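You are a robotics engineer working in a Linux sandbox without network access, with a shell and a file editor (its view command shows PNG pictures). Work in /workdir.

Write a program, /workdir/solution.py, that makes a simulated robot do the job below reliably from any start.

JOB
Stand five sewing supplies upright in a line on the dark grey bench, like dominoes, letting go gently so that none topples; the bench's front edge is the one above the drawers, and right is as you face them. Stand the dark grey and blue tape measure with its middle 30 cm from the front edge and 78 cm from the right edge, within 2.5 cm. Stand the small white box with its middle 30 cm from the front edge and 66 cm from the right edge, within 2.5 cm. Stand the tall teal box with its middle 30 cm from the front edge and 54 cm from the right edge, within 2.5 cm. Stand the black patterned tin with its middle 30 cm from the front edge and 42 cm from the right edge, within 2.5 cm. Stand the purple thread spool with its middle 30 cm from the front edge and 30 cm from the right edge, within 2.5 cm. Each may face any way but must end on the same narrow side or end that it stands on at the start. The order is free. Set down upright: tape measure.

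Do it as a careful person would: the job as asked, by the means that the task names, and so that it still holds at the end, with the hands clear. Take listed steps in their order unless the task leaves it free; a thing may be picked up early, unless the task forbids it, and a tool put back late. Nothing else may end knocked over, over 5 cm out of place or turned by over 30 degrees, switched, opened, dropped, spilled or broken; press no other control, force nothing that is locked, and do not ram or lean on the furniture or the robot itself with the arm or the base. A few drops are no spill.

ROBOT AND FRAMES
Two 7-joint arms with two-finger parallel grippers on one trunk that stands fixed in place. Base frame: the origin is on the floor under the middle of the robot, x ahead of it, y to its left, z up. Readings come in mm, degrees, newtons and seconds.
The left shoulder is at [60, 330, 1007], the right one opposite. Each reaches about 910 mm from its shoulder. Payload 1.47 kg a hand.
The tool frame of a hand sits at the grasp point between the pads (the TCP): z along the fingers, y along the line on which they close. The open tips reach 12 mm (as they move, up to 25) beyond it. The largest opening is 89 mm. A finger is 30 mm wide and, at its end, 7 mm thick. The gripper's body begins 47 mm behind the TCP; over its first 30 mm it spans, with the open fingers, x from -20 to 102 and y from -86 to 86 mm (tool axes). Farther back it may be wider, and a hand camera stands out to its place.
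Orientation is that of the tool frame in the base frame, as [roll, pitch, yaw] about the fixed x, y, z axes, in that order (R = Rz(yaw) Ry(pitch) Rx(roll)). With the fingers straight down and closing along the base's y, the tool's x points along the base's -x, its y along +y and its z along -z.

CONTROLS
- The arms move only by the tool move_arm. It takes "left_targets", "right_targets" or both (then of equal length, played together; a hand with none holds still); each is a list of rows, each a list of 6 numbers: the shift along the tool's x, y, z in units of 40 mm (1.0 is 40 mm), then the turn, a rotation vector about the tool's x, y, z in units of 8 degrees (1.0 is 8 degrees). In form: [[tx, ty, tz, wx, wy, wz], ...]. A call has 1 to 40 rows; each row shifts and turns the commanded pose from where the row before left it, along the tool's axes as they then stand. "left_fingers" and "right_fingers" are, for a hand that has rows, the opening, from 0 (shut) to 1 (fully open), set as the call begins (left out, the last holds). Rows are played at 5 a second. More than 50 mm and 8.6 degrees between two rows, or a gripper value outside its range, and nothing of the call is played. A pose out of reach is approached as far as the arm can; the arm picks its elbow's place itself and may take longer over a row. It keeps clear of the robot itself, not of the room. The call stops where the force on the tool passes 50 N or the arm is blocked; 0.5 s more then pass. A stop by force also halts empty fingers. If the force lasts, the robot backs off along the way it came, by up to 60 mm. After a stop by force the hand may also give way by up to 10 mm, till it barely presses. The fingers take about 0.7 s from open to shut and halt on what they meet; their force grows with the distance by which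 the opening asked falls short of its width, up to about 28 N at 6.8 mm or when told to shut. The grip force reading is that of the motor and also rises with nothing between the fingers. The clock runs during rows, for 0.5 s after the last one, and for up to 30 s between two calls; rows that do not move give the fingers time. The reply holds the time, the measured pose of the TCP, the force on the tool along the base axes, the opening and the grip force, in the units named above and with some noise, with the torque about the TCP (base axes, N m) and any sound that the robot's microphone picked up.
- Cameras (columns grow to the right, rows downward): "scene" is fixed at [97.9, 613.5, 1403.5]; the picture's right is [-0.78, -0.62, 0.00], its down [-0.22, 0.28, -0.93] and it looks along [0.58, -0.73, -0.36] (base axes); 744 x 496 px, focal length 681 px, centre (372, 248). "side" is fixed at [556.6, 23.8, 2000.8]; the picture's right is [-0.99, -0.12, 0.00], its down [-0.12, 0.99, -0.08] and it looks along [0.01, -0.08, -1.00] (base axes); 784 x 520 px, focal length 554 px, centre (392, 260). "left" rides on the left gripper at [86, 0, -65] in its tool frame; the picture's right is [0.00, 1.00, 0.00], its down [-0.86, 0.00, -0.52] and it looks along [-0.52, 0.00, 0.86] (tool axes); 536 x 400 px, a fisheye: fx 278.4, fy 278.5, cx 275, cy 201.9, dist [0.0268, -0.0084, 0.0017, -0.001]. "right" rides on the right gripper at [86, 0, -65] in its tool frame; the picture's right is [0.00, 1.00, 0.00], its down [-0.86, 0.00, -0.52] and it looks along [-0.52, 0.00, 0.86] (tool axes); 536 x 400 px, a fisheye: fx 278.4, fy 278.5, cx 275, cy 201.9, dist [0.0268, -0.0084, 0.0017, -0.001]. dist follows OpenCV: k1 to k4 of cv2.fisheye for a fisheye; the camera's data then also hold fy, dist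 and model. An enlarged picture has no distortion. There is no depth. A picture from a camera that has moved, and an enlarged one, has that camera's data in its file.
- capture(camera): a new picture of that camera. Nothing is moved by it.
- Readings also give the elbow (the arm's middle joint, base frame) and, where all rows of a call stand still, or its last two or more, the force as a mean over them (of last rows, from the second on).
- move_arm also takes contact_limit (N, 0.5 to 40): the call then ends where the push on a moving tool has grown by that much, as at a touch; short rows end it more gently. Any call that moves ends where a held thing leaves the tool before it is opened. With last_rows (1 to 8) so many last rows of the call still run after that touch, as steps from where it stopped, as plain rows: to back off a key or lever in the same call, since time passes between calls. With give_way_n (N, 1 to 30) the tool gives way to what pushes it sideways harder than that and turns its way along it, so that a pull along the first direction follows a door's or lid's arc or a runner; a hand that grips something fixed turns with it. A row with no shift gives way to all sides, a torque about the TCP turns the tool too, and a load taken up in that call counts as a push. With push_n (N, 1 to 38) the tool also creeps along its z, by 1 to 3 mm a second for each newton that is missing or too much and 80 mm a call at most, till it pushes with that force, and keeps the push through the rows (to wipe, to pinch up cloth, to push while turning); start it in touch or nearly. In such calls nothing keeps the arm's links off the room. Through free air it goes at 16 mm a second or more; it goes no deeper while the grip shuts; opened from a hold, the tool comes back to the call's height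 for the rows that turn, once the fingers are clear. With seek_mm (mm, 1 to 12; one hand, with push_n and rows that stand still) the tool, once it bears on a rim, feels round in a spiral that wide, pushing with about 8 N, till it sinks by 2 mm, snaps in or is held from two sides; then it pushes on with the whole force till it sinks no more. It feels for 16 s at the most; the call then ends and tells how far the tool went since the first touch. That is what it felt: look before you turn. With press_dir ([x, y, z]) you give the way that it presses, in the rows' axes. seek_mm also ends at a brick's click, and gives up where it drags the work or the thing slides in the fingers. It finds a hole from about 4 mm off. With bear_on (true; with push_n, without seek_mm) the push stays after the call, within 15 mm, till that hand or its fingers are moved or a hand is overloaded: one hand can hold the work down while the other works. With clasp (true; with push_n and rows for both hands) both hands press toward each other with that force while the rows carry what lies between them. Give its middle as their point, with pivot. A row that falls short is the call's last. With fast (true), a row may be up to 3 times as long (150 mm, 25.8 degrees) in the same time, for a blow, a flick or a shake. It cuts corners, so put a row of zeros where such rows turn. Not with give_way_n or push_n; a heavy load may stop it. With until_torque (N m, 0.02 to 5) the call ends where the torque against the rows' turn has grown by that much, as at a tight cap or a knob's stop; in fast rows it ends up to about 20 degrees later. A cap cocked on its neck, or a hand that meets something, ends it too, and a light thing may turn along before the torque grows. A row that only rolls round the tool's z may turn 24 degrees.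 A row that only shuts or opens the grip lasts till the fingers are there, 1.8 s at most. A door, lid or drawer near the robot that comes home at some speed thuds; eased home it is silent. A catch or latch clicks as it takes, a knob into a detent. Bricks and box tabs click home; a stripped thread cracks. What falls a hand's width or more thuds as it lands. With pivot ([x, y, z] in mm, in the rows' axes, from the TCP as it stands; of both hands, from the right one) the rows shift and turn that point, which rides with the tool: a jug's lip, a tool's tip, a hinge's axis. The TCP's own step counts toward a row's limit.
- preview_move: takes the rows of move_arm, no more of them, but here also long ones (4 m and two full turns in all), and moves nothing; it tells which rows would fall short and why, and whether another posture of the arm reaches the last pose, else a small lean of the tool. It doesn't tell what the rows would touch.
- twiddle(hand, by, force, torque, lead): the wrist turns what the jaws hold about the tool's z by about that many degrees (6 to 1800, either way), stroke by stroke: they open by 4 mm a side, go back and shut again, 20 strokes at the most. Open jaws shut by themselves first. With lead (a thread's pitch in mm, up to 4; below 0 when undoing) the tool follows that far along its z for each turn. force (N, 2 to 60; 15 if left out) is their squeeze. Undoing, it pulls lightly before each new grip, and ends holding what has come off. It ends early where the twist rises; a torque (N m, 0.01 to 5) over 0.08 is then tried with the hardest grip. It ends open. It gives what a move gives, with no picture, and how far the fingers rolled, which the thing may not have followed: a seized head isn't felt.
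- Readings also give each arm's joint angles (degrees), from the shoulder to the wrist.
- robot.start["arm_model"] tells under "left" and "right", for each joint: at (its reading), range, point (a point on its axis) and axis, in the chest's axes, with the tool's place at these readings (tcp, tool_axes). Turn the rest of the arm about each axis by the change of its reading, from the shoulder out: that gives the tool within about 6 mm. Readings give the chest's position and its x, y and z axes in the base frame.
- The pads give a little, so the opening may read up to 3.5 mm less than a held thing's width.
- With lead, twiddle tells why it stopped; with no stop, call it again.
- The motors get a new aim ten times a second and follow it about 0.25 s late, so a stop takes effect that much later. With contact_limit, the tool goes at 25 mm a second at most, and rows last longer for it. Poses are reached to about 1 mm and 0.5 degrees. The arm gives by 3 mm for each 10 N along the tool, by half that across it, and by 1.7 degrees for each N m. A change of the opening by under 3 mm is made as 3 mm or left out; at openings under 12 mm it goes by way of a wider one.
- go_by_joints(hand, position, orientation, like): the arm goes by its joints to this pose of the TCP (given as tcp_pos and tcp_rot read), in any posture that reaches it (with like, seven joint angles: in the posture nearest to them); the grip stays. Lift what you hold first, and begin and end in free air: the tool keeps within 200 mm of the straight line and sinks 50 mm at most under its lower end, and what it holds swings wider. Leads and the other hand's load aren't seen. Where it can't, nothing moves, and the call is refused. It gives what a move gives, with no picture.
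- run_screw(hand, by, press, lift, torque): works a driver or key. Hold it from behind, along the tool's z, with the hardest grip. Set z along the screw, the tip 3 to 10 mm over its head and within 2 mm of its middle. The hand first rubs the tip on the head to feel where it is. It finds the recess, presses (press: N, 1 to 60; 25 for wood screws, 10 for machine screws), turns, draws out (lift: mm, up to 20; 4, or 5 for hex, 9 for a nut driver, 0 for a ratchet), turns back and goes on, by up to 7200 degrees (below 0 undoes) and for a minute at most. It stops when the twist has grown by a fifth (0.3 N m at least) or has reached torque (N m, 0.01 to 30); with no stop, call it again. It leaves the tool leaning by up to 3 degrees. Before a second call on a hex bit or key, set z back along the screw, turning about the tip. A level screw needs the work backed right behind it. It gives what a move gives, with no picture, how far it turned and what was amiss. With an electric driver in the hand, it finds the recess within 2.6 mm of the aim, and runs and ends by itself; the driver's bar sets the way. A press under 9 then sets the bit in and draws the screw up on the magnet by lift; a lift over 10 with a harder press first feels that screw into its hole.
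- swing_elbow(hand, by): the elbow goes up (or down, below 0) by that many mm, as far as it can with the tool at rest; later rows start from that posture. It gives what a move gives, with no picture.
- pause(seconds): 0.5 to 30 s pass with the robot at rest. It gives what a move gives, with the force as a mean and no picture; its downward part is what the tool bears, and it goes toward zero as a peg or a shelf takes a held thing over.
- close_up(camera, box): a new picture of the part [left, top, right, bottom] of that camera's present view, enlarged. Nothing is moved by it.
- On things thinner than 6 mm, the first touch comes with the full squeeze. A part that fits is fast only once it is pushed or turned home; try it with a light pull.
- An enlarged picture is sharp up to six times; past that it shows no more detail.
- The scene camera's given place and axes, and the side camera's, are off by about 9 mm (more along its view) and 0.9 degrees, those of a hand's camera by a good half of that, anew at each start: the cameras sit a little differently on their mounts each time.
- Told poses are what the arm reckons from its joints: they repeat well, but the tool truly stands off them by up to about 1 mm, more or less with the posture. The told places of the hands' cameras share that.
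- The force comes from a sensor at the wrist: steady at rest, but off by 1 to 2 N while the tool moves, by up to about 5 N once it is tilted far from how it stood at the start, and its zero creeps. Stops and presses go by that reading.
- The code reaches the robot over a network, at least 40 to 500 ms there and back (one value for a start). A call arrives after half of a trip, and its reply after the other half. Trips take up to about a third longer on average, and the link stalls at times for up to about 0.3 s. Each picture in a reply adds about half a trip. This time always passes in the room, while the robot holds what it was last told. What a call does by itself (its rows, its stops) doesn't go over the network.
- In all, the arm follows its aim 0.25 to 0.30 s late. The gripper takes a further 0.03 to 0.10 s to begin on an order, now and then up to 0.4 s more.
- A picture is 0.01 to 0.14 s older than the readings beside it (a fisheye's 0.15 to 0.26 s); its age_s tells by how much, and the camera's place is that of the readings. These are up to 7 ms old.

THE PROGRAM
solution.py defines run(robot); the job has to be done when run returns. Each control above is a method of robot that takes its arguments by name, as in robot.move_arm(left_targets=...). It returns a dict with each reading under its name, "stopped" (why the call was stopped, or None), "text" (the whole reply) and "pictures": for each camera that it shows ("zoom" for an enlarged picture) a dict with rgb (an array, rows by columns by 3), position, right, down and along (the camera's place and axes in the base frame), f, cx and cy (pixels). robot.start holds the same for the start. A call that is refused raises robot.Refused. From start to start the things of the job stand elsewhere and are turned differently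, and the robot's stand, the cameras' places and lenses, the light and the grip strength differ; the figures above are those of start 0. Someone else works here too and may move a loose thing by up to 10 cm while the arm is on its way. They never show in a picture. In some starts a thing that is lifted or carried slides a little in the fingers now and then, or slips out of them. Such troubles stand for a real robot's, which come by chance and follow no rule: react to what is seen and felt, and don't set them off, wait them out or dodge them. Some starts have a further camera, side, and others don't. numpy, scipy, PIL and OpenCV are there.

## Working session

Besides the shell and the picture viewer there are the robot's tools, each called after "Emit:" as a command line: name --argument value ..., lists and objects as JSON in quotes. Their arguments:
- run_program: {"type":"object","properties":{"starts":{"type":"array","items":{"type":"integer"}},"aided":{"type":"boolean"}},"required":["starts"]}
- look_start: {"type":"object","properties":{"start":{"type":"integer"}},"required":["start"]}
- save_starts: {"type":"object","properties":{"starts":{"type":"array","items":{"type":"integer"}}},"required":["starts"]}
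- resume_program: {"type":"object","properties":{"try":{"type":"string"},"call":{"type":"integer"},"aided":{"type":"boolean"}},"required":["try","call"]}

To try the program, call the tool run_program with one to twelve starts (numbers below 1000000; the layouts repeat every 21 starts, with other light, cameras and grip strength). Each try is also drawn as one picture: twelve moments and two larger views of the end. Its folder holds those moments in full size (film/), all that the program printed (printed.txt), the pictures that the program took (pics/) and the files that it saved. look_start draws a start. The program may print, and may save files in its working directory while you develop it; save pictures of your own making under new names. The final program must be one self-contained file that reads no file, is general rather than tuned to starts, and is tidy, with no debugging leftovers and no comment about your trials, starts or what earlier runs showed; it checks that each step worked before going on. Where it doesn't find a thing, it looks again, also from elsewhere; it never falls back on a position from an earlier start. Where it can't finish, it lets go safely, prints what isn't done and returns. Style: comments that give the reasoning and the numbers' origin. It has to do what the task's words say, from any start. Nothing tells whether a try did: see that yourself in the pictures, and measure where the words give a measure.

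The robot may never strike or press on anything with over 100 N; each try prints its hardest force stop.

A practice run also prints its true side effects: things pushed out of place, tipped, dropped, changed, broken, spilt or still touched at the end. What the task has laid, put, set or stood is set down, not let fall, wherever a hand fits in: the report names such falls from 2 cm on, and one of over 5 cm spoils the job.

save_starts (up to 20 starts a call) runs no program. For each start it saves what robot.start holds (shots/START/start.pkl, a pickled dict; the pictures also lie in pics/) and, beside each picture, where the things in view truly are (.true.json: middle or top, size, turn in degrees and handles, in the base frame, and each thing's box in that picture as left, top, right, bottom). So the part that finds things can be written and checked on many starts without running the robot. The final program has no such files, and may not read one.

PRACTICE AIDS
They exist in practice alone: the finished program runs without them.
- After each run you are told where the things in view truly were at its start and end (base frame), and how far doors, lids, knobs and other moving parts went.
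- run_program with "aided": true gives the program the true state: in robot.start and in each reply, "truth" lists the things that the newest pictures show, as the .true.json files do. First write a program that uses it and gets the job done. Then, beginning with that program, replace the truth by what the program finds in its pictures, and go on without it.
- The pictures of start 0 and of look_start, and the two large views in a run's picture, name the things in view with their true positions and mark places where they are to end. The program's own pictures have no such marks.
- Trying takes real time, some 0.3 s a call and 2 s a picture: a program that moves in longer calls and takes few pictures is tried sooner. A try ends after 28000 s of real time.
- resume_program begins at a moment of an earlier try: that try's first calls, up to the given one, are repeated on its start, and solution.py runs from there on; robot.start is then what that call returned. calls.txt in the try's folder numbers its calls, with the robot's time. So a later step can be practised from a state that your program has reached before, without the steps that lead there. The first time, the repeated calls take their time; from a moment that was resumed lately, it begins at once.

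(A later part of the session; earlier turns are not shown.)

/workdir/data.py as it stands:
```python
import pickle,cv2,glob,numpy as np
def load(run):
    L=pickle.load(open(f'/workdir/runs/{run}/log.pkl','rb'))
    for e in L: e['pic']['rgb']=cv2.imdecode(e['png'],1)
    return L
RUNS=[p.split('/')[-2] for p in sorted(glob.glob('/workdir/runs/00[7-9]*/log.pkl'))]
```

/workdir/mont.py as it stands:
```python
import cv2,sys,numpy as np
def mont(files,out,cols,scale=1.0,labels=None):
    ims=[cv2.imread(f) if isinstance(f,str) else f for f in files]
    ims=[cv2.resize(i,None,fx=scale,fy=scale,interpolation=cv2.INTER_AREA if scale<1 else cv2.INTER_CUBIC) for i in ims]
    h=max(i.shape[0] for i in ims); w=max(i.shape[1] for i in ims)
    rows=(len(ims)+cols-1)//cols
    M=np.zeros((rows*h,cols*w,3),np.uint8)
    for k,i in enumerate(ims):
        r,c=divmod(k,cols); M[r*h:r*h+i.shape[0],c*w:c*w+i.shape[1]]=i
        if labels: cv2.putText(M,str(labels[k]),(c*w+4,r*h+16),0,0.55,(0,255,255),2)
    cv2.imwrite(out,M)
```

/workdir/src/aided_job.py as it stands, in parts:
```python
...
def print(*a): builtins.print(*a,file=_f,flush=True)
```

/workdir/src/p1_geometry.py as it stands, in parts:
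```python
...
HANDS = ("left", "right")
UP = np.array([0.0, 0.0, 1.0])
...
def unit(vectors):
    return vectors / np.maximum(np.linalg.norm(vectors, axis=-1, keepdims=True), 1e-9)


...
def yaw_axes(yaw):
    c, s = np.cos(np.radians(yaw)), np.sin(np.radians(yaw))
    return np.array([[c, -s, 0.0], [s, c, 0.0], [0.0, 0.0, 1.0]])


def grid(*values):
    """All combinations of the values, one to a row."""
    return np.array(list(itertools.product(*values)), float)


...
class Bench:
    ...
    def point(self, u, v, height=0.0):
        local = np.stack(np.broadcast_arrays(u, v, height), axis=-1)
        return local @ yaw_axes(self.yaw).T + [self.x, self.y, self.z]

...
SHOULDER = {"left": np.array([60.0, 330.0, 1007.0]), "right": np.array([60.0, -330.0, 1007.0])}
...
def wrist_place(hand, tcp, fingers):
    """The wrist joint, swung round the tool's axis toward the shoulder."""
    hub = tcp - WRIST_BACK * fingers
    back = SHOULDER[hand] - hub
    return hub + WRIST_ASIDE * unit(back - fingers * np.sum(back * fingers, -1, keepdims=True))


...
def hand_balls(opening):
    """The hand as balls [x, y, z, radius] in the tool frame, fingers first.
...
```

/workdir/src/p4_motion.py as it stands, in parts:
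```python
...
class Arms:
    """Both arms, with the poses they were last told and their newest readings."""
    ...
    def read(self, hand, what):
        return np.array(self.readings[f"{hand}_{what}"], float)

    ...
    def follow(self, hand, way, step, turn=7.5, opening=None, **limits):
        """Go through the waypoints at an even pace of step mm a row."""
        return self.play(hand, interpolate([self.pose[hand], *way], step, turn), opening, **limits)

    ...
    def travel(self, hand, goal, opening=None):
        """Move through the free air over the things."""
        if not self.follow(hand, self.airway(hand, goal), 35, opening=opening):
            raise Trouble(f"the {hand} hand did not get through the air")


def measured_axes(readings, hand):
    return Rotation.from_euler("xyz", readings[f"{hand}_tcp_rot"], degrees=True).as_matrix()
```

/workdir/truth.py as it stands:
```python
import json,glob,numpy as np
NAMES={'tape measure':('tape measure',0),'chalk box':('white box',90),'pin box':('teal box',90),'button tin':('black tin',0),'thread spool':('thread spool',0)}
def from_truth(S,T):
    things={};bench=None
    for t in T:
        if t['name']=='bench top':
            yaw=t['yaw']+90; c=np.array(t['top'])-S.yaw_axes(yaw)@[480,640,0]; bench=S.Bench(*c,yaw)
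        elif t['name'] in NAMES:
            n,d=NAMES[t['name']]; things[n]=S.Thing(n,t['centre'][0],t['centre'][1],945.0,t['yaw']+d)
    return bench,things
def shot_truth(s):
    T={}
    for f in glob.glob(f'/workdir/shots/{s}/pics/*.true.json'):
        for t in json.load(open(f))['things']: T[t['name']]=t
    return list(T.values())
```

View /workdir/viz/a.png

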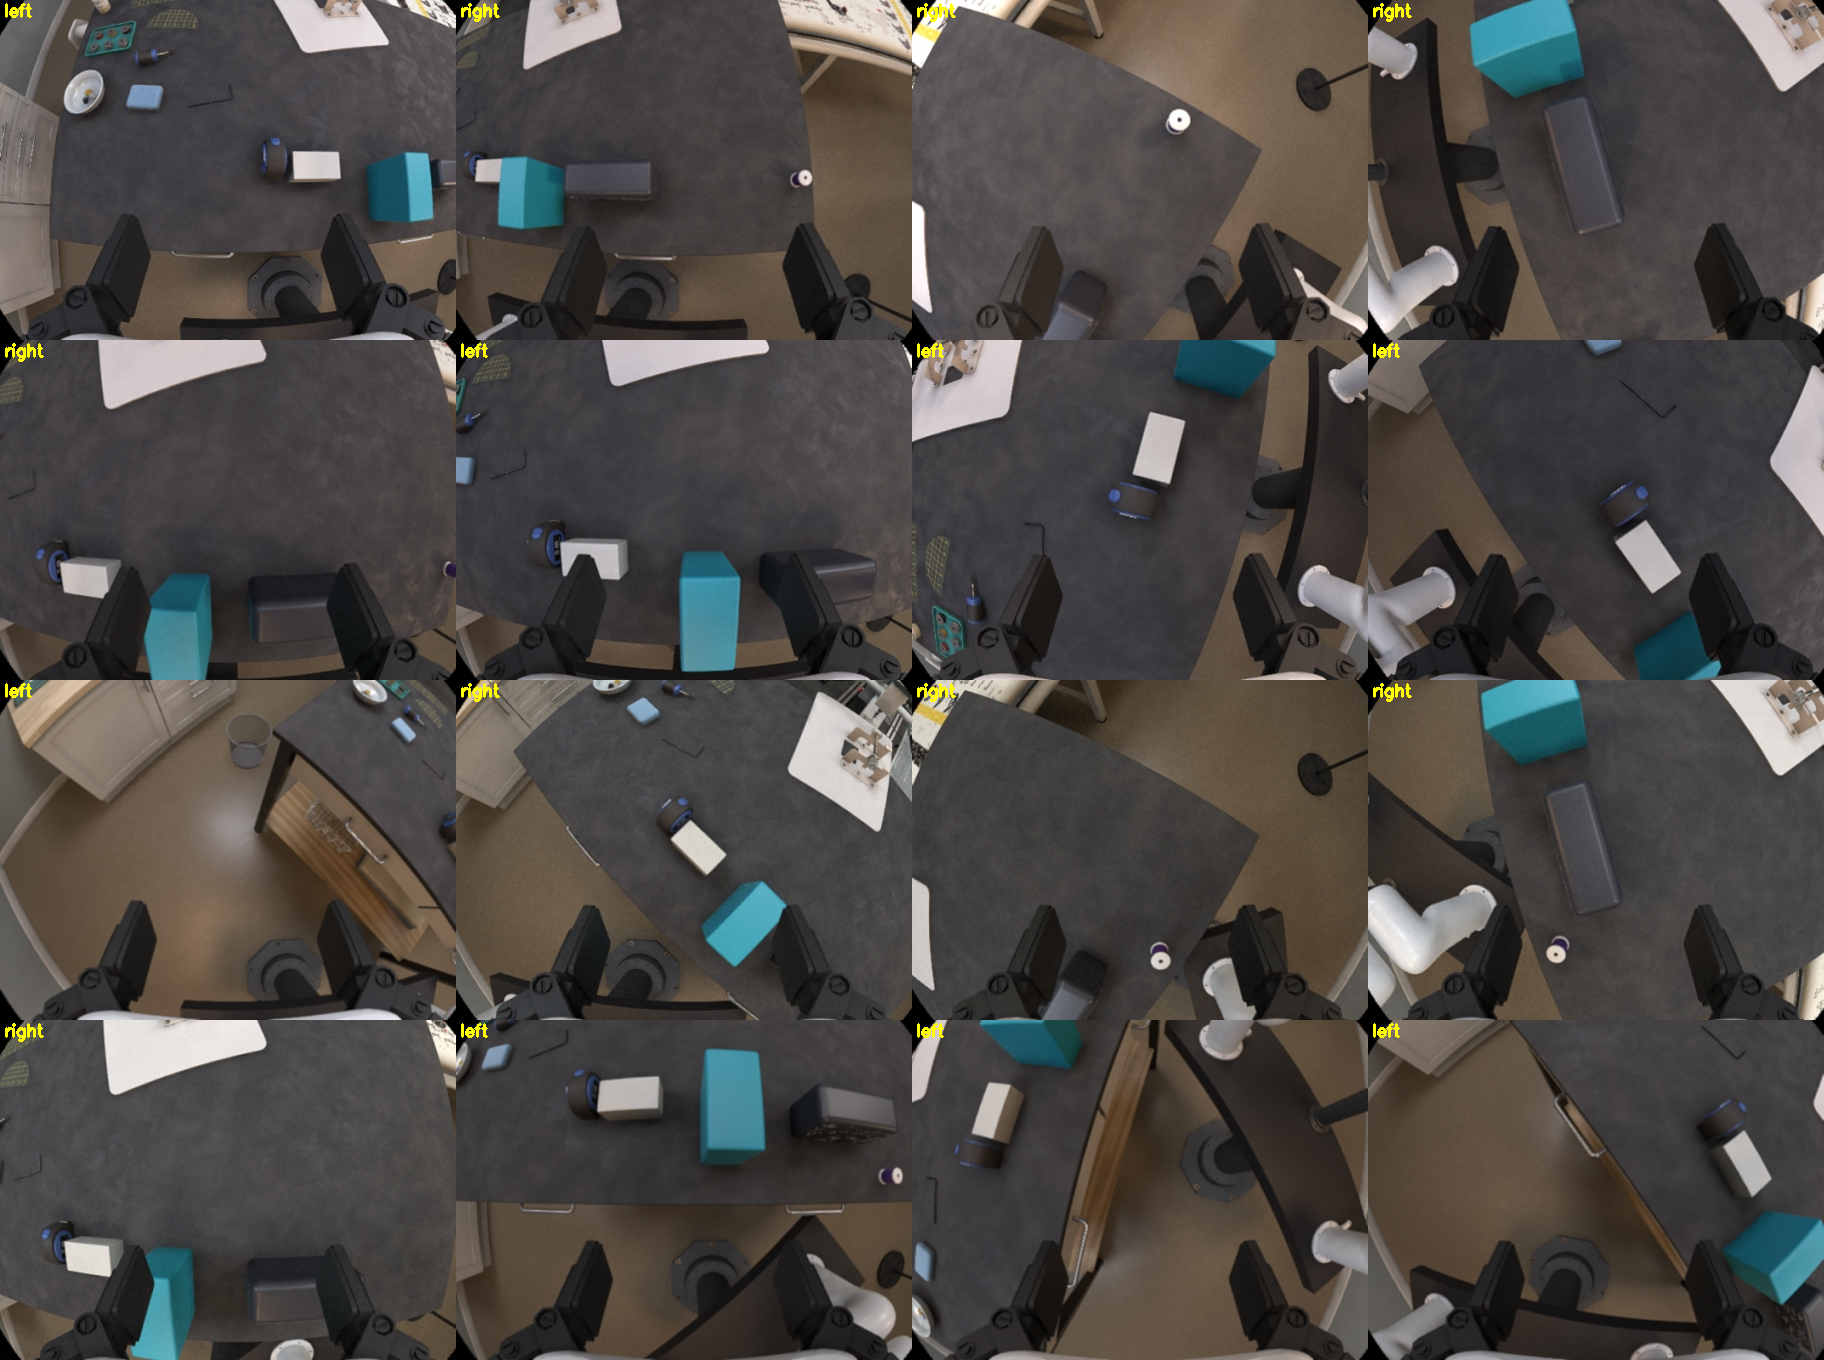

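```bash
cd /workdir; cat > src/p2a_views.py <<'E'
# ------------------------------------------------------------------ pictures

def measured_axes(readings, hand):
    return Rotation.from_euler("xyz", readings[f"{hand}_tcp_rot"], degrees=True).as_matrix()


def robot_balls(readings):
    """Both arms, as the readings have them, as balls [x, y, z, radius]."""
    balls = []
    for hand in HANDS:
        tcp, axes = np.array(readings[f"{hand}_tcp_pos"]), measured_axes(readings, hand)
        local = hand_balls(round(readings[f"{hand}_width"]))
        balls.append(np.column_stack([tcp + local[:, :3] @ axes.T, local[:, 3]]))
        joints = [SHOULDER[hand] - 260 * UP, SHOULDER[hand], readings[f"{hand}_elbow"],
                  wrist_place(hand, tcp, axes[:, 2])]
        # The links bend away from the lines between the joints, hence 85 mm.
        balls += [np.column_stack([np.linspace(a, b, 8), [85] * 8])
                  for a, b in itertools.pairwise(joints)]
    return np.vstack(balls)


def sample(image, pixels):
    """The image's values at [column, row] places, interpolated."""
    flat = np.clip(pixels, -1e4, 1e4).astype(np.float32).reshape(-1, 2)
    padded = np.pad(flat, ((0, -len(flat) % 1024 or 1024), (0, 0))).reshape(-1, 1024, 2)
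    values = cv2.remap(image, padded, None, cv2.INTER_LINEAR, borderMode=cv2.BORDER_REPLICATE)
    return values.reshape(-1, *image.shape[2:])[:len(flat)].reshape(pixels.shape[:-1] + image.shape[2:])


class View:
    """A picture with its camera's geometry and what the robot hides of it.

    mounts holds, for each camera, how it truly sits against its told place:
    a shift (mm) and a turn (degrees) in its own axes. All views share it.
    """

    def __init__(self, camera, picture, readings, mounts):
        self.camera, self.picture, self.mounts = camera, picture, mounts
        self.told_axes = np.array([picture["right"], picture["down"], picture["along"]], float)
        self.rgb = cv2.GaussianBlur(picture["rgb"].astype(np.float32), (0, 0), 0.7)
        self.free_depth = self.draw_robot(readings)

    @property
    def eye(self):
        return self.picture["position"] + self.mounts[self.camera][:3] @ self.told_axes

    def project(self, points, mount=None):
        """Pixel places of points in the base frame."""
        mount = self.mounts[self.camera] if mount is None else mount
        local = (points - self.picture["position"]) @ self.told_axes.T - mount[:3]
        local = local @ cv2.Rodrigues(np.radians(mount[3:]))[0]
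        if self.picture.get("model") == "fisheye":
            aside = np.maximum(np.hypot(local[..., 0], local[..., 1]), 1e-6)
            angle = np.minimum(np.arctan2(aside, local[..., 2]), 1.6)
            scale = angle * np.polyval([*self.picture["dist"][::-1], 1], angle**2) / aside
        else:
            scale = 1 / np.maximum(local[..., 2], 1e-3)
        focal = [self.picture["f"], self.picture.get("fy", self.picture["f"])]
        # The centre is told from the picture's corner, half a pixel off the first pixel's middle.
        return local[..., :2] * scale[..., None] * focal + [self.picture["cx"] - 0.5,
                                                            self.picture["cy"] - 0.5]

    def draw_robot(self, readings):
        """For each pixel, how far the view is free of the robot; 0 where blind."""
        depth = np.full(self.rgb.shape[:2], np.inf, np.float32)
        balls = robot_balls(readings)
        rays = balls[:, :3] - self.eye
        distances = np.linalg.norm(rays, axis=1)
        # The margin covers the camera's told place being off by a degree.
        radii = balls[:, 3] + 2 + 0.015 * distances
        in_sight = (distances > radii + 15) & (rays @ self.told_axes[2] > 0.1 * distances)
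        turns = np.linspace(0, 2 * np.pi, 12, endpoint=False)[:, None]
        for index in sorted(np.flatnonzero(in_sight), key=lambda i: -distances[i]):
            a, b = across(rays[index])
            rim = balls[index, :3] + radii[index] * (np.cos(turns) * a + np.sin(turns) * b)
            cv2.fillConvexPoly(depth, np.clip(self.project(rim), -3e3, 3e3).astype(np.int32),
                               float(distances[index]))
        rows, columns = np.indices(depth.shape)
        if self.picture.get("model") == "fisheye":
            # Its image circle ends about 62 degrees off the axis.
            off_axis = np.hypot(columns - self.picture["cx"], rows - self.picture["cy"])
            depth[off_axis > 1.05 * self.picture["f"]] = 0
        depth[:3] = depth[-3:] = depth[:, :3] = depth[:, -3:] = 0
        return depth

    def sees(self, points, things=()):
        """Which points are in the picture, behind neither the robot nor the things."""
        pixels = np.clip(np.round(self.project(points)), 0, np.array(self.rgb.shape[1::-1]) - 1)
        pixels, rays = pixels.astype(int), points - self.eye
        seen = self.free_depth[pixels[..., 1], pixels[..., 0]] > np.linalg.norm(rays, axis=-1)
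        for thing in things:
            seen &= ~crosses(self.eye, rays, thing)
        return seen


def across(direction):
    """Two unit vectors at right angles to the direction and to each other."""
    along = unit(direction)
    first = unit(np.cross(along, np.eye(3)[np.argmin(np.abs(along))]))
    return first, np.cross(along, first)


def crosses(eye, rays, thing):
    """Which rays from the eye pass through the thing's box, grown by 2 mm."""
    axes = yaw_axes(thing.yaw)
    start, half = (eye - thing.centre) @ axes, thing.size / 2 + 2
    steps = rays @ axes + 1e-9
    one, other = (-half - start) / steps, (half - start) / steps
    enter, leave = np.minimum(one, other).max(axis=-1), np.maximum(one, other).min(axis=-1)
    return (enter < leave) & (enter < 1) & (leave > 0)


def outline(corners, eye, count):
    """Points round a convex shape's outline as seen from the eye, and their way on."""
    rays = corners - eye
    along = unit(rays.mean(axis=0))
    flat = rays @ np.array(across(along)).T / np.maximum(rays @ along, 1)[:, None]
    ring = cv2.convexHull(flat.astype(np.float32), returnPoints=False)[:, 0]
    ring = np.r_[ring, ring[0]]
    done = np.r_[0, np.cumsum(np.linalg.norm(np.diff(unit(rays[ring]), axis=0), axis=1))]
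    marks = (np.arange(count) + 0.5) * done[-1] / count
    side = np.searchsorted(done, marks) - 1
    start, run = corners[ring[side]], np.diff(corners[ring], axis=0)[side]
    share = (marks - done[side]) / np.diff(done)[side]
    return start + share[:, None] * run, unit(run)


E
python3 - <<'E'
s=open('/workdir/src/p4_motion.py').read()
i=s.index('def measured_axes'); s=s[:i]
open('/workdir/src/p4_motion.py','w').write(s)
E
cat > lib.py <<'E'
import sys,types,glob,numpy as np,cv2,time
from truth import *
from data import *
from mont import mont
S=types.ModuleType('S'); sys.modules['S']=S
exec(compile(''.join(open(f).read() for f in sorted(glob.glob('/workdir/src/p[1-4]*.py'))),'/workdir/_all.py','exec'),S.__dict__)
open('/workdir/_all.py','w').write(''.join(open(f).read() for f in sorted(glob.glob('/workdir/src/p[1-4]*.py'))))
def new_mounts(): return {c:np.zeros(6) for c in('left','right','scene','side')}
def view(e,m): return S.View(e['camera'],e['pic'],e['readings'],m)
def tr(e): return from_truth(S,e['truth'].values())
E
python3 -c "
from lib import *
L=load('008_start7'); m=new_mounts(); ims=[]
for e in [L[i] for i in (0,3,8,14,15,16,17,19)]:
    t=time.time(); v=view(e,m); print(e['tag'],e['camera'],time.time()-t)
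    im=e['pic']['rgb'][...,::-1].copy(); b,th=tr(e)
    im[v.free_depth<1e5,1]//=2
    for t in th.values():
        c=t.centre+(S.grid([-.5,.5],[-.5,.5],[-.5,.5])*t.size)@S.yaw_axes(t.yaw).T
        P,_=S.outline(c,v.eye,60); ok=v.sees(P,[o for o in th.values() if o is not t])
        for p in v.project(P[ok]): cv2.circle(im,tuple(np.round(p).astype(int)),1,(0,255,0),-1)
    ims.append(cv2.resize(im,(600,430)))
mont(ims,'viz/a.png',3,1)
"
```

```text
start scene 0.029371976852416992
start side 0.02669072151184082
survey right 0.015305757522583008
high:white box left 0.012853384017944336
high:white box scene 0.019789695739746094
high:white box side 0.017297744750976562
low:white box left 0.012989044189453125
shut:white box left 0.01391744613647461
```

View /workdir/viz/a.png

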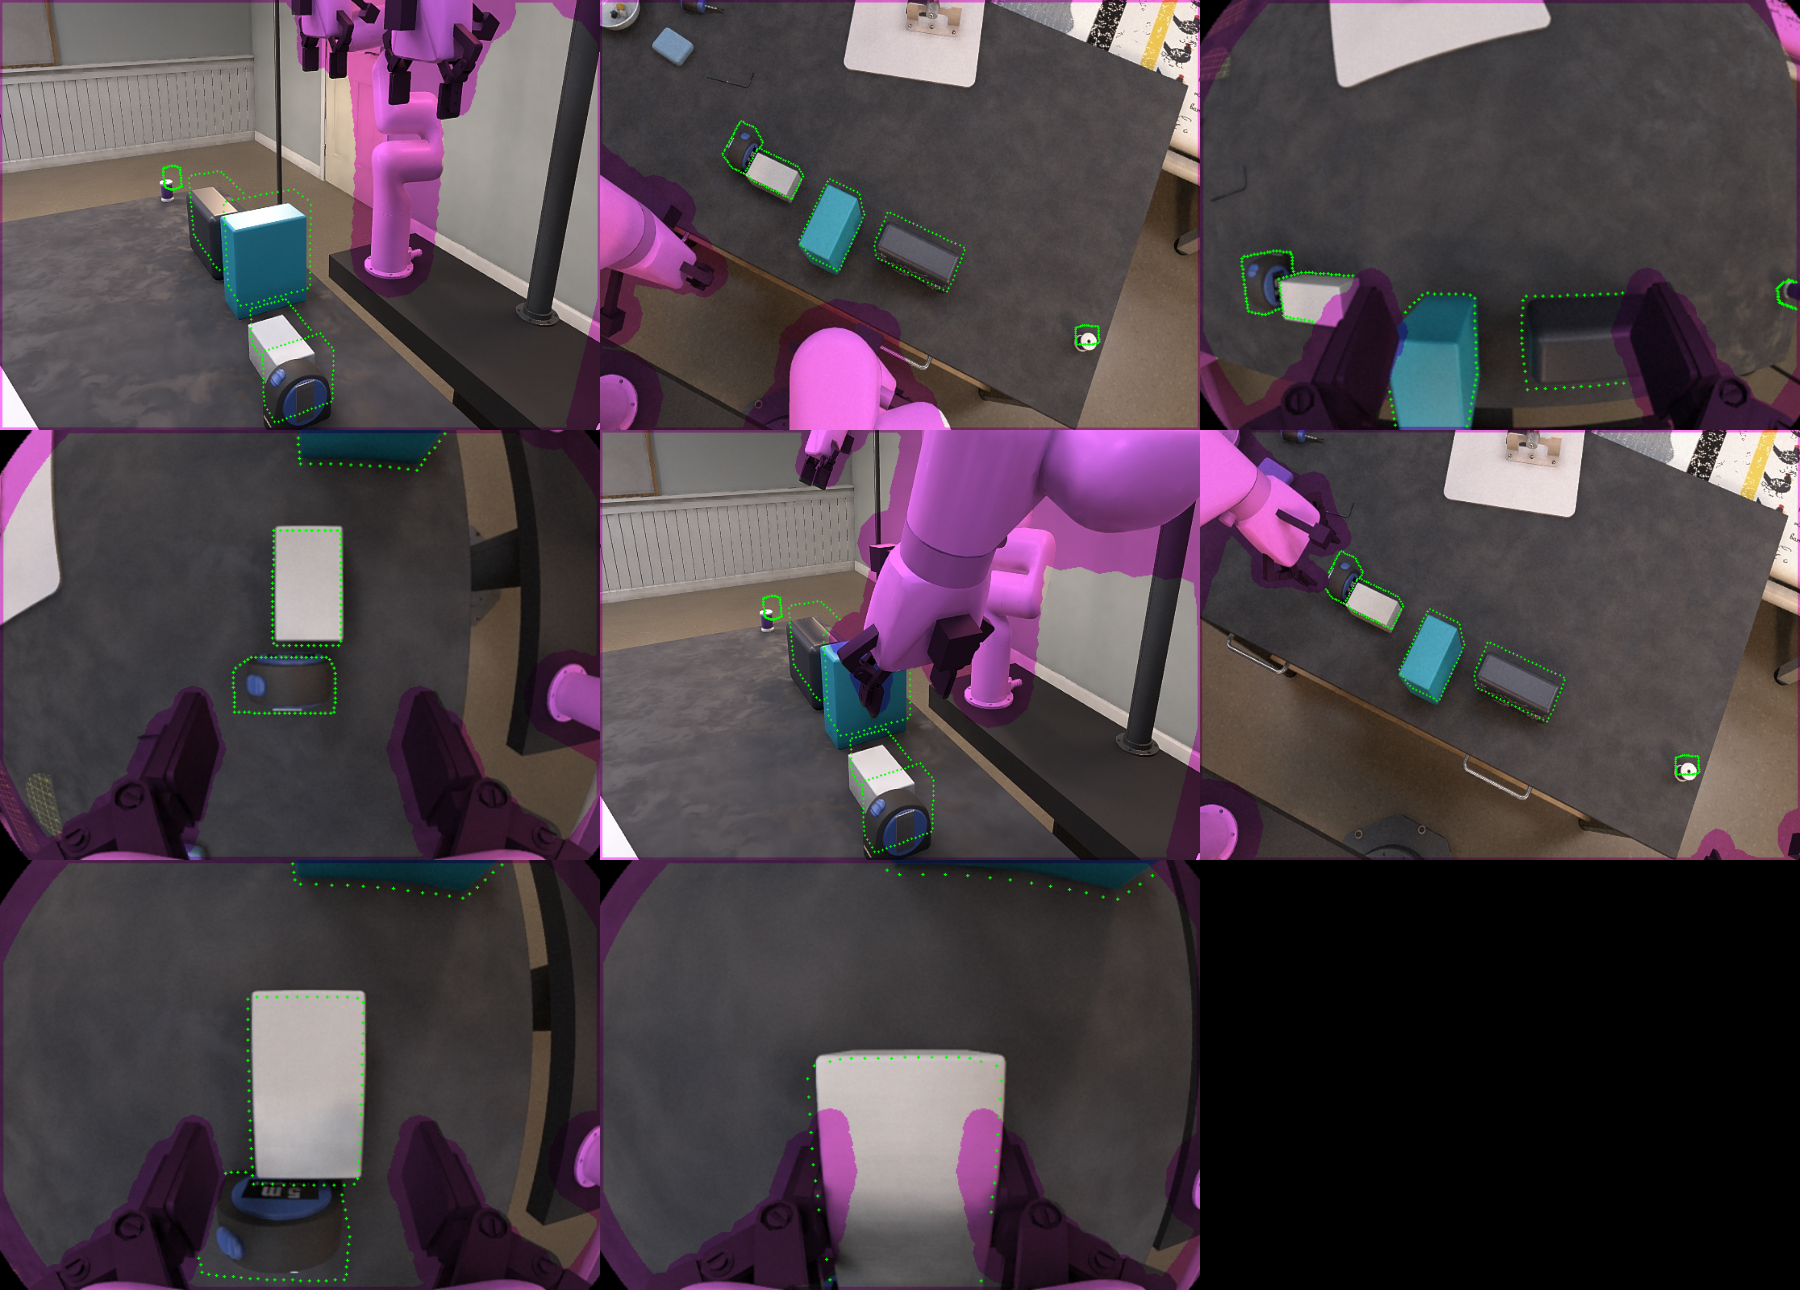

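```bash
cd /workdir; cat > stats.py <<'E'
from lib import *
import collections
D=collections.defaultdict(list); B=[]
for r in RUNS:
    m=new_mounts()
    for e in load(r):
        if e['camera'] not in('left','right') or e['tag'].split(':')[0] not in('first','survey','high','away'): continue
        v=view(e,m); b,th=tr(e)
        g=S.grid(np.arange(20,430,10),np.arange(20,900,10)); P=b.point(g[:,0],g[:,1]); ok=v.sees(P,th.values())
        if ok.sum()<200: continue
        c=S.sample(v.rgb,v.project(P[ok])); med=np.median(c,0); B.append(med)
        f=lambda c:np.log((c+6)/(med+6))
        D['bench'].append(f(c)[::10])
        g=S.grid(np.arange(-100,-20,10),np.arange(20,900,10)); P=b.point(g[:,0],g[:,1]); P=np.vstack([P,b.point(g[:,1]/2,g[:,0])]); ok=v.sees(P,th.values())
        if ok.sum(): D['off'].append(f(S.sample(v.rgb,v.project(P[ok])))[::3])
        for t in th.values():
            P=t.centre+(np.random.rand(150,3)-.5)*(t.size-(14 if t.name!=S.SPOOL else 8))@S.yaw_axes(t.yaw).T
            ok=v.sees(P,[o for o in th.values() if o is not t])
            if ok.sum():
                x=f(S.sample(v.rgb,v.project(P[ok])))
                if t.name==S.TAPE: D['blue'].append(x[x[:,2]-x[:,0]>0.25])
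                if t.name==S.SPOOL: D['purple'].append(x[x[:,2]-x[:,1]>0.15]); x=x[x.mean(1)>0.4]
                D[t.name].append(x)
B=np.array(B); print('bench med',np.percentile(B.mean(1),[0,10,50,90,100]).round(),np.percentile(np.log(B[:,0]/B[:,2]),[0,10,50,90,100]).round(2),np.percentile(np.log(B[:,1]/B[:,0]),[0,10,50,90,100]).round(2))
q=[1,10,50,90,99]
for k,x in D.items():
    x=np.vstack(x); print(f'{k:13s} L',np.percentile(x.mean(1),q).round(2),'G-R',np.percentile(x[:,1]-x[:,0],q).round(2),'B-G',np.percentile(x[:,2]-x[:,1],q).round(2))
E
python3 stats.py
python3 -c "
from lib import *
ims=[]
for r,i in (('008_start7',0),('008_start5',0)):
    e=load(r)[i]; m=new_mounts(); v=view(e,m); b,th=tr(e)
    for n in (S.TAPE,S.SPOOL):
        c=v.project(th[n].centre).astype(int); c[1]=min(c[1],425)
        ims.append(cv2.resize(e['pic']['rgb'][c[1]-70:c[1]+70,c[0]-70:c[0]+70,::-1],(420,420),interpolation=cv2.INTER_CUBIC))
mont(ims,'viz/a.png',4,1)
"
```

```text
bench med [48. 55. 65. 77. 90.] [-0.09 -0.05  0.04  0.15  0.18] [-0.14 -0.12 -0.06  0.    0.02]
bench         L [-0.47 -0.15 -0.    0.09  0.19] G-R [-0.06 -0.03 -0.    0.02  0.05] B-G [-0.07 -0.04 -0.    0.02  0.05]
off           L [-1.14 -0.68  0.15  0.3   0.75] G-R [-0.19 -0.16 -0.11 -0.02  0.04] B-G [-0.34 -0.27 -0.21 -0.03  0.03]
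blue          L [-1.38 -0.48 -0.02  0.38  0.53] G-R [0.06 0.11 0.22 0.29 0.33] B-G [0.18 0.24 0.38 0.45 0.49]
tape measure  L [-1.33 -0.51 -0.09  0.15  0.51] G-R [-0.12 -0.07 -0.01  0.25  0.31] B-G [-0.16 -0.09 -0.02  0.41  0.47]
white box     L [0.04 0.65 1.05 1.11 1.15] G-R [-0.09 -0.01  0.01  0.03  0.07] B-G [-0.16 -0.07 -0.04 -0.02  0.01]
teal box      L [-0.61 -0.3   0.06  0.68  0.8 ] G-R [0.47 0.68 1.02 1.24 1.33] B-G [-0.01  0.06  0.11  0.14  0.16]
black tin     L [-1.09 -0.69  0.06  0.38  0.6 ] G-R [-0.1  -0.03  0.03  0.08  0.27] B-G [-0.09 -0.    0.06  0.11  0.18]
purple        L [-1.   -0.61 -0.34 -0.01  0.36] G-R [-0.57 -0.51 -0.39 -0.15 -0.05] B-G [0.16 0.23 0.64 0.79 0.85]
thread spool  L [0.43 0.68 1.09 1.21 1.25] G-R [-0.08 -0.04  0.    0.05  0.09] B-G [-0.09 -0.07 -0.03  0.01  0.1 ]
```

```bash
cd /workdir; cat src/p1_geometry.py src/p2a_views.py src/p3_planning.py src/p4_motion.py > solution.py; cat >> solution.py <<'E'
import pickle
def run(robot):
    A=Arms(robot); log=[]
    def shot(h,P,S_):
        A.follow(h,[A.pose[h]]*2,1)
        c=robot.capture(camera=h); p=c['pictures'][h]
        v=View(h,p,A.readings,{h:np.zeros(6)}); u=v.project(np.array(P,float))
        z=robot.close_up(camera=h,box=[int(u[0]-S_),int(u[1]-S_),int(u[0]+S_),int(u[1]+S_)])
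        log.append((h,P,p,z['pictures']['zoom'],{k:v for k,v in A.readings.items() if k!='pictures'}))
    T=[610,330,978]
    A.travel('left',np.array([500,450,1200,-45,20.]))
    A.follow('left',[np.array([610,470,1130,-90,30.]),np.array([610,480,1020,-90,70.])],25); shot('left',T,60)
    A.follow('left',[np.array([610,470,1130,-90,30.]),np.array([570,330,1130,0,30.]),np.array([570,330,1080,0,30.])],25); shot('left',T,70)
    A.follow('left',[np.array([500,330,1130,0,30.]),np.array([500,330,1040,0,60.])],25); shot('left',T,60)
    A.follow('left',[np.array([500,330,1150,0,30.]),np.array([430,520,1250,0,25.])],25)
    P=[491,-146,966]
    A.travel('right',np.array([450,-300,1200,60,20.]))
    A.follow('right',[np.array([491,-270,1130,90,30.]),np.array([491,-270,1010,90,70.])],25); shot('right',P,40); shot('right',[570,-70,1000],100)
    pickle.dump(log,open('shape.pkl','wb'))
E
```

```text
(no output)
```

Emit:
run_program --starts '[5]' --aided true

```text
start 5: the program crashed; ended at 43 s after 22 calls; force stops 0; side effects: none; picture: runs/009_start5/film.png
truly, at the start (base frame, mm): tape measure middle [610.0, 330.0, 978.0], turned 0.0 degrees; bench top top [910.0, 190.0, 945.0], turned -90.0 degrees; chalk box middle [618.0, 159.0, 970.0], turned 0.0 degrees; pin box middle [567.0, 48.0, 1012.0], turned -90.0 degrees; button tin middle [570.0, -70.0, 1000.0], turned -90.0 degrees; thread spool middle [491.0, -146.0, 966.0], turned -40.0 degrees
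truly, at the end (base frame, mm): tape measure middle [610.0, 330.0, 978.0], turned 0.0 degrees; bench top top [910.0, 190.0, 945.0], turned -90.0 degrees; chalk box middle [618.0, 159.0, 970.0], turned 0.0 degrees; pin box middle [567.0, 48.0, 1012.0], turned -90.0 degrees; button tin middle [570.0, -70.0, 1000.0], turned -90.0 degrees; thread spool middle [491.0, -146.0, 966.0], turned -40.0 degrees; right bench drawer middle [625.0, -94.0, 847.0], slid to 0.0 (shut 0.0, open 340.0); terry wiping pad middle [750.0, 590.0, 956.0]; hex key middle [750.0, 450.0, 947.0], turned -80.0 degrees; left bench drawer middle [625.0, 474.0, 847.0], slid to 0.0 (shut 0.0, open 340.0)
truly, parts that move: left bench drawer slides from 0 (shut) to 340 (open) mm: 0 at the start, 0 to 0 on the way, 0 at the end; right bench drawer slides from 0 (shut) to 340 (open) mm: 0 at the start, 0 to 0 on the way, 0 at the end
Traceback (most recent call last):
  File "solution.py", line 686, in run
    A.follow('right',[np.array([491,-270,1130,90,30.]),np.array([491,-270,1010,90,70.])],25); shot('right',P,40); shot('right',[570,-70,1000],100)
                                                                                                                  ~~~~^^^^^^^^^^^^^^^^^^^^^^^^^^^^
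  File "solution.py", line 676, in shot
    z=robot.close_up(camera=h,box=[int(u[0]-S_),int(u[1]-S_),int(u[0]+S_),int(u[1]+S_)])
Refused: -17 is not a number from 0 to 400
```

```bash
cd /workdir; ls runs/009_start5/pics/*zoom.png; python3 -c "
from lib import *
import json
fs=sorted(glob.glob('runs/009_start5/pics/*zoom.json'))
specs=[((610,345,945),(1,0,0),(0,0,1)),((610,330,945+34),(1,0,0),(0,1,0)),((610,330,945),(0,1,0),(0,0,1)),((491,-146,945),(1,0,0),(0,0,1))]
ims=[]
for f,(o,a,b) in zip(fs,specs):
    z=json.load(open(f)); im=cv2.imread(f[:-4]+'png')
    b0=-50 if b[1] else -20
    A,B=np.meshgrid(np.arange(-50,50,.2),np.arange(b0+100,b0,-.2))
    X=np.array(o)+A[...,None]*np.array(a)+B[...,None]*np.array(b)-z['position']
    u=z['cx']-.5+z['f']*(X@z['right'])/(X@z['along']);v=z['cy']-.5+z['f']*(X@z['down'])/(X@z['along'])
    im=cv2.remap(im,u.astype('f4'),v.astype('f4'),cv2.INTER_CUBIC); im=(255*(im/255.)**0.6).astype('u1'); ov=im.copy()
    for g in range(-50,50,10):
        cv2.line(ov,((g+50)*5,0),((g+50)*5,500),(0,255,0),1);cv2.putText(im,str(g),((g+50)*5,495),0,0.4,(0,255,255),1)
        cv2.line(ov,(0,(g+50)*5),(500,(g+50)*5),(0,255,0),1);cv2.putText(im,str(b0+50-g),(0,(g+50)*5),0,0.4,(0,255,255),1)
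    ims.append(cv2.addWeighted(im,.8,ov,.2,0)); print(z['position'])
mont(ims,'viz/a.png',4,0.9)
"
```

```text
runs/009_start5/pics/007_zoom.png
runs/009_start5/pics/012_zoom.png
runs/009_start5/pics/017_zoom.png
runs/009_start5/pics/024_zoom.png
[608.9, 512.0, 1123.0]
[612.4, 330.8, 1178.9]
[487.2, 330.4, 1147.1]
[491.4, -301.8, 1112.7]
```

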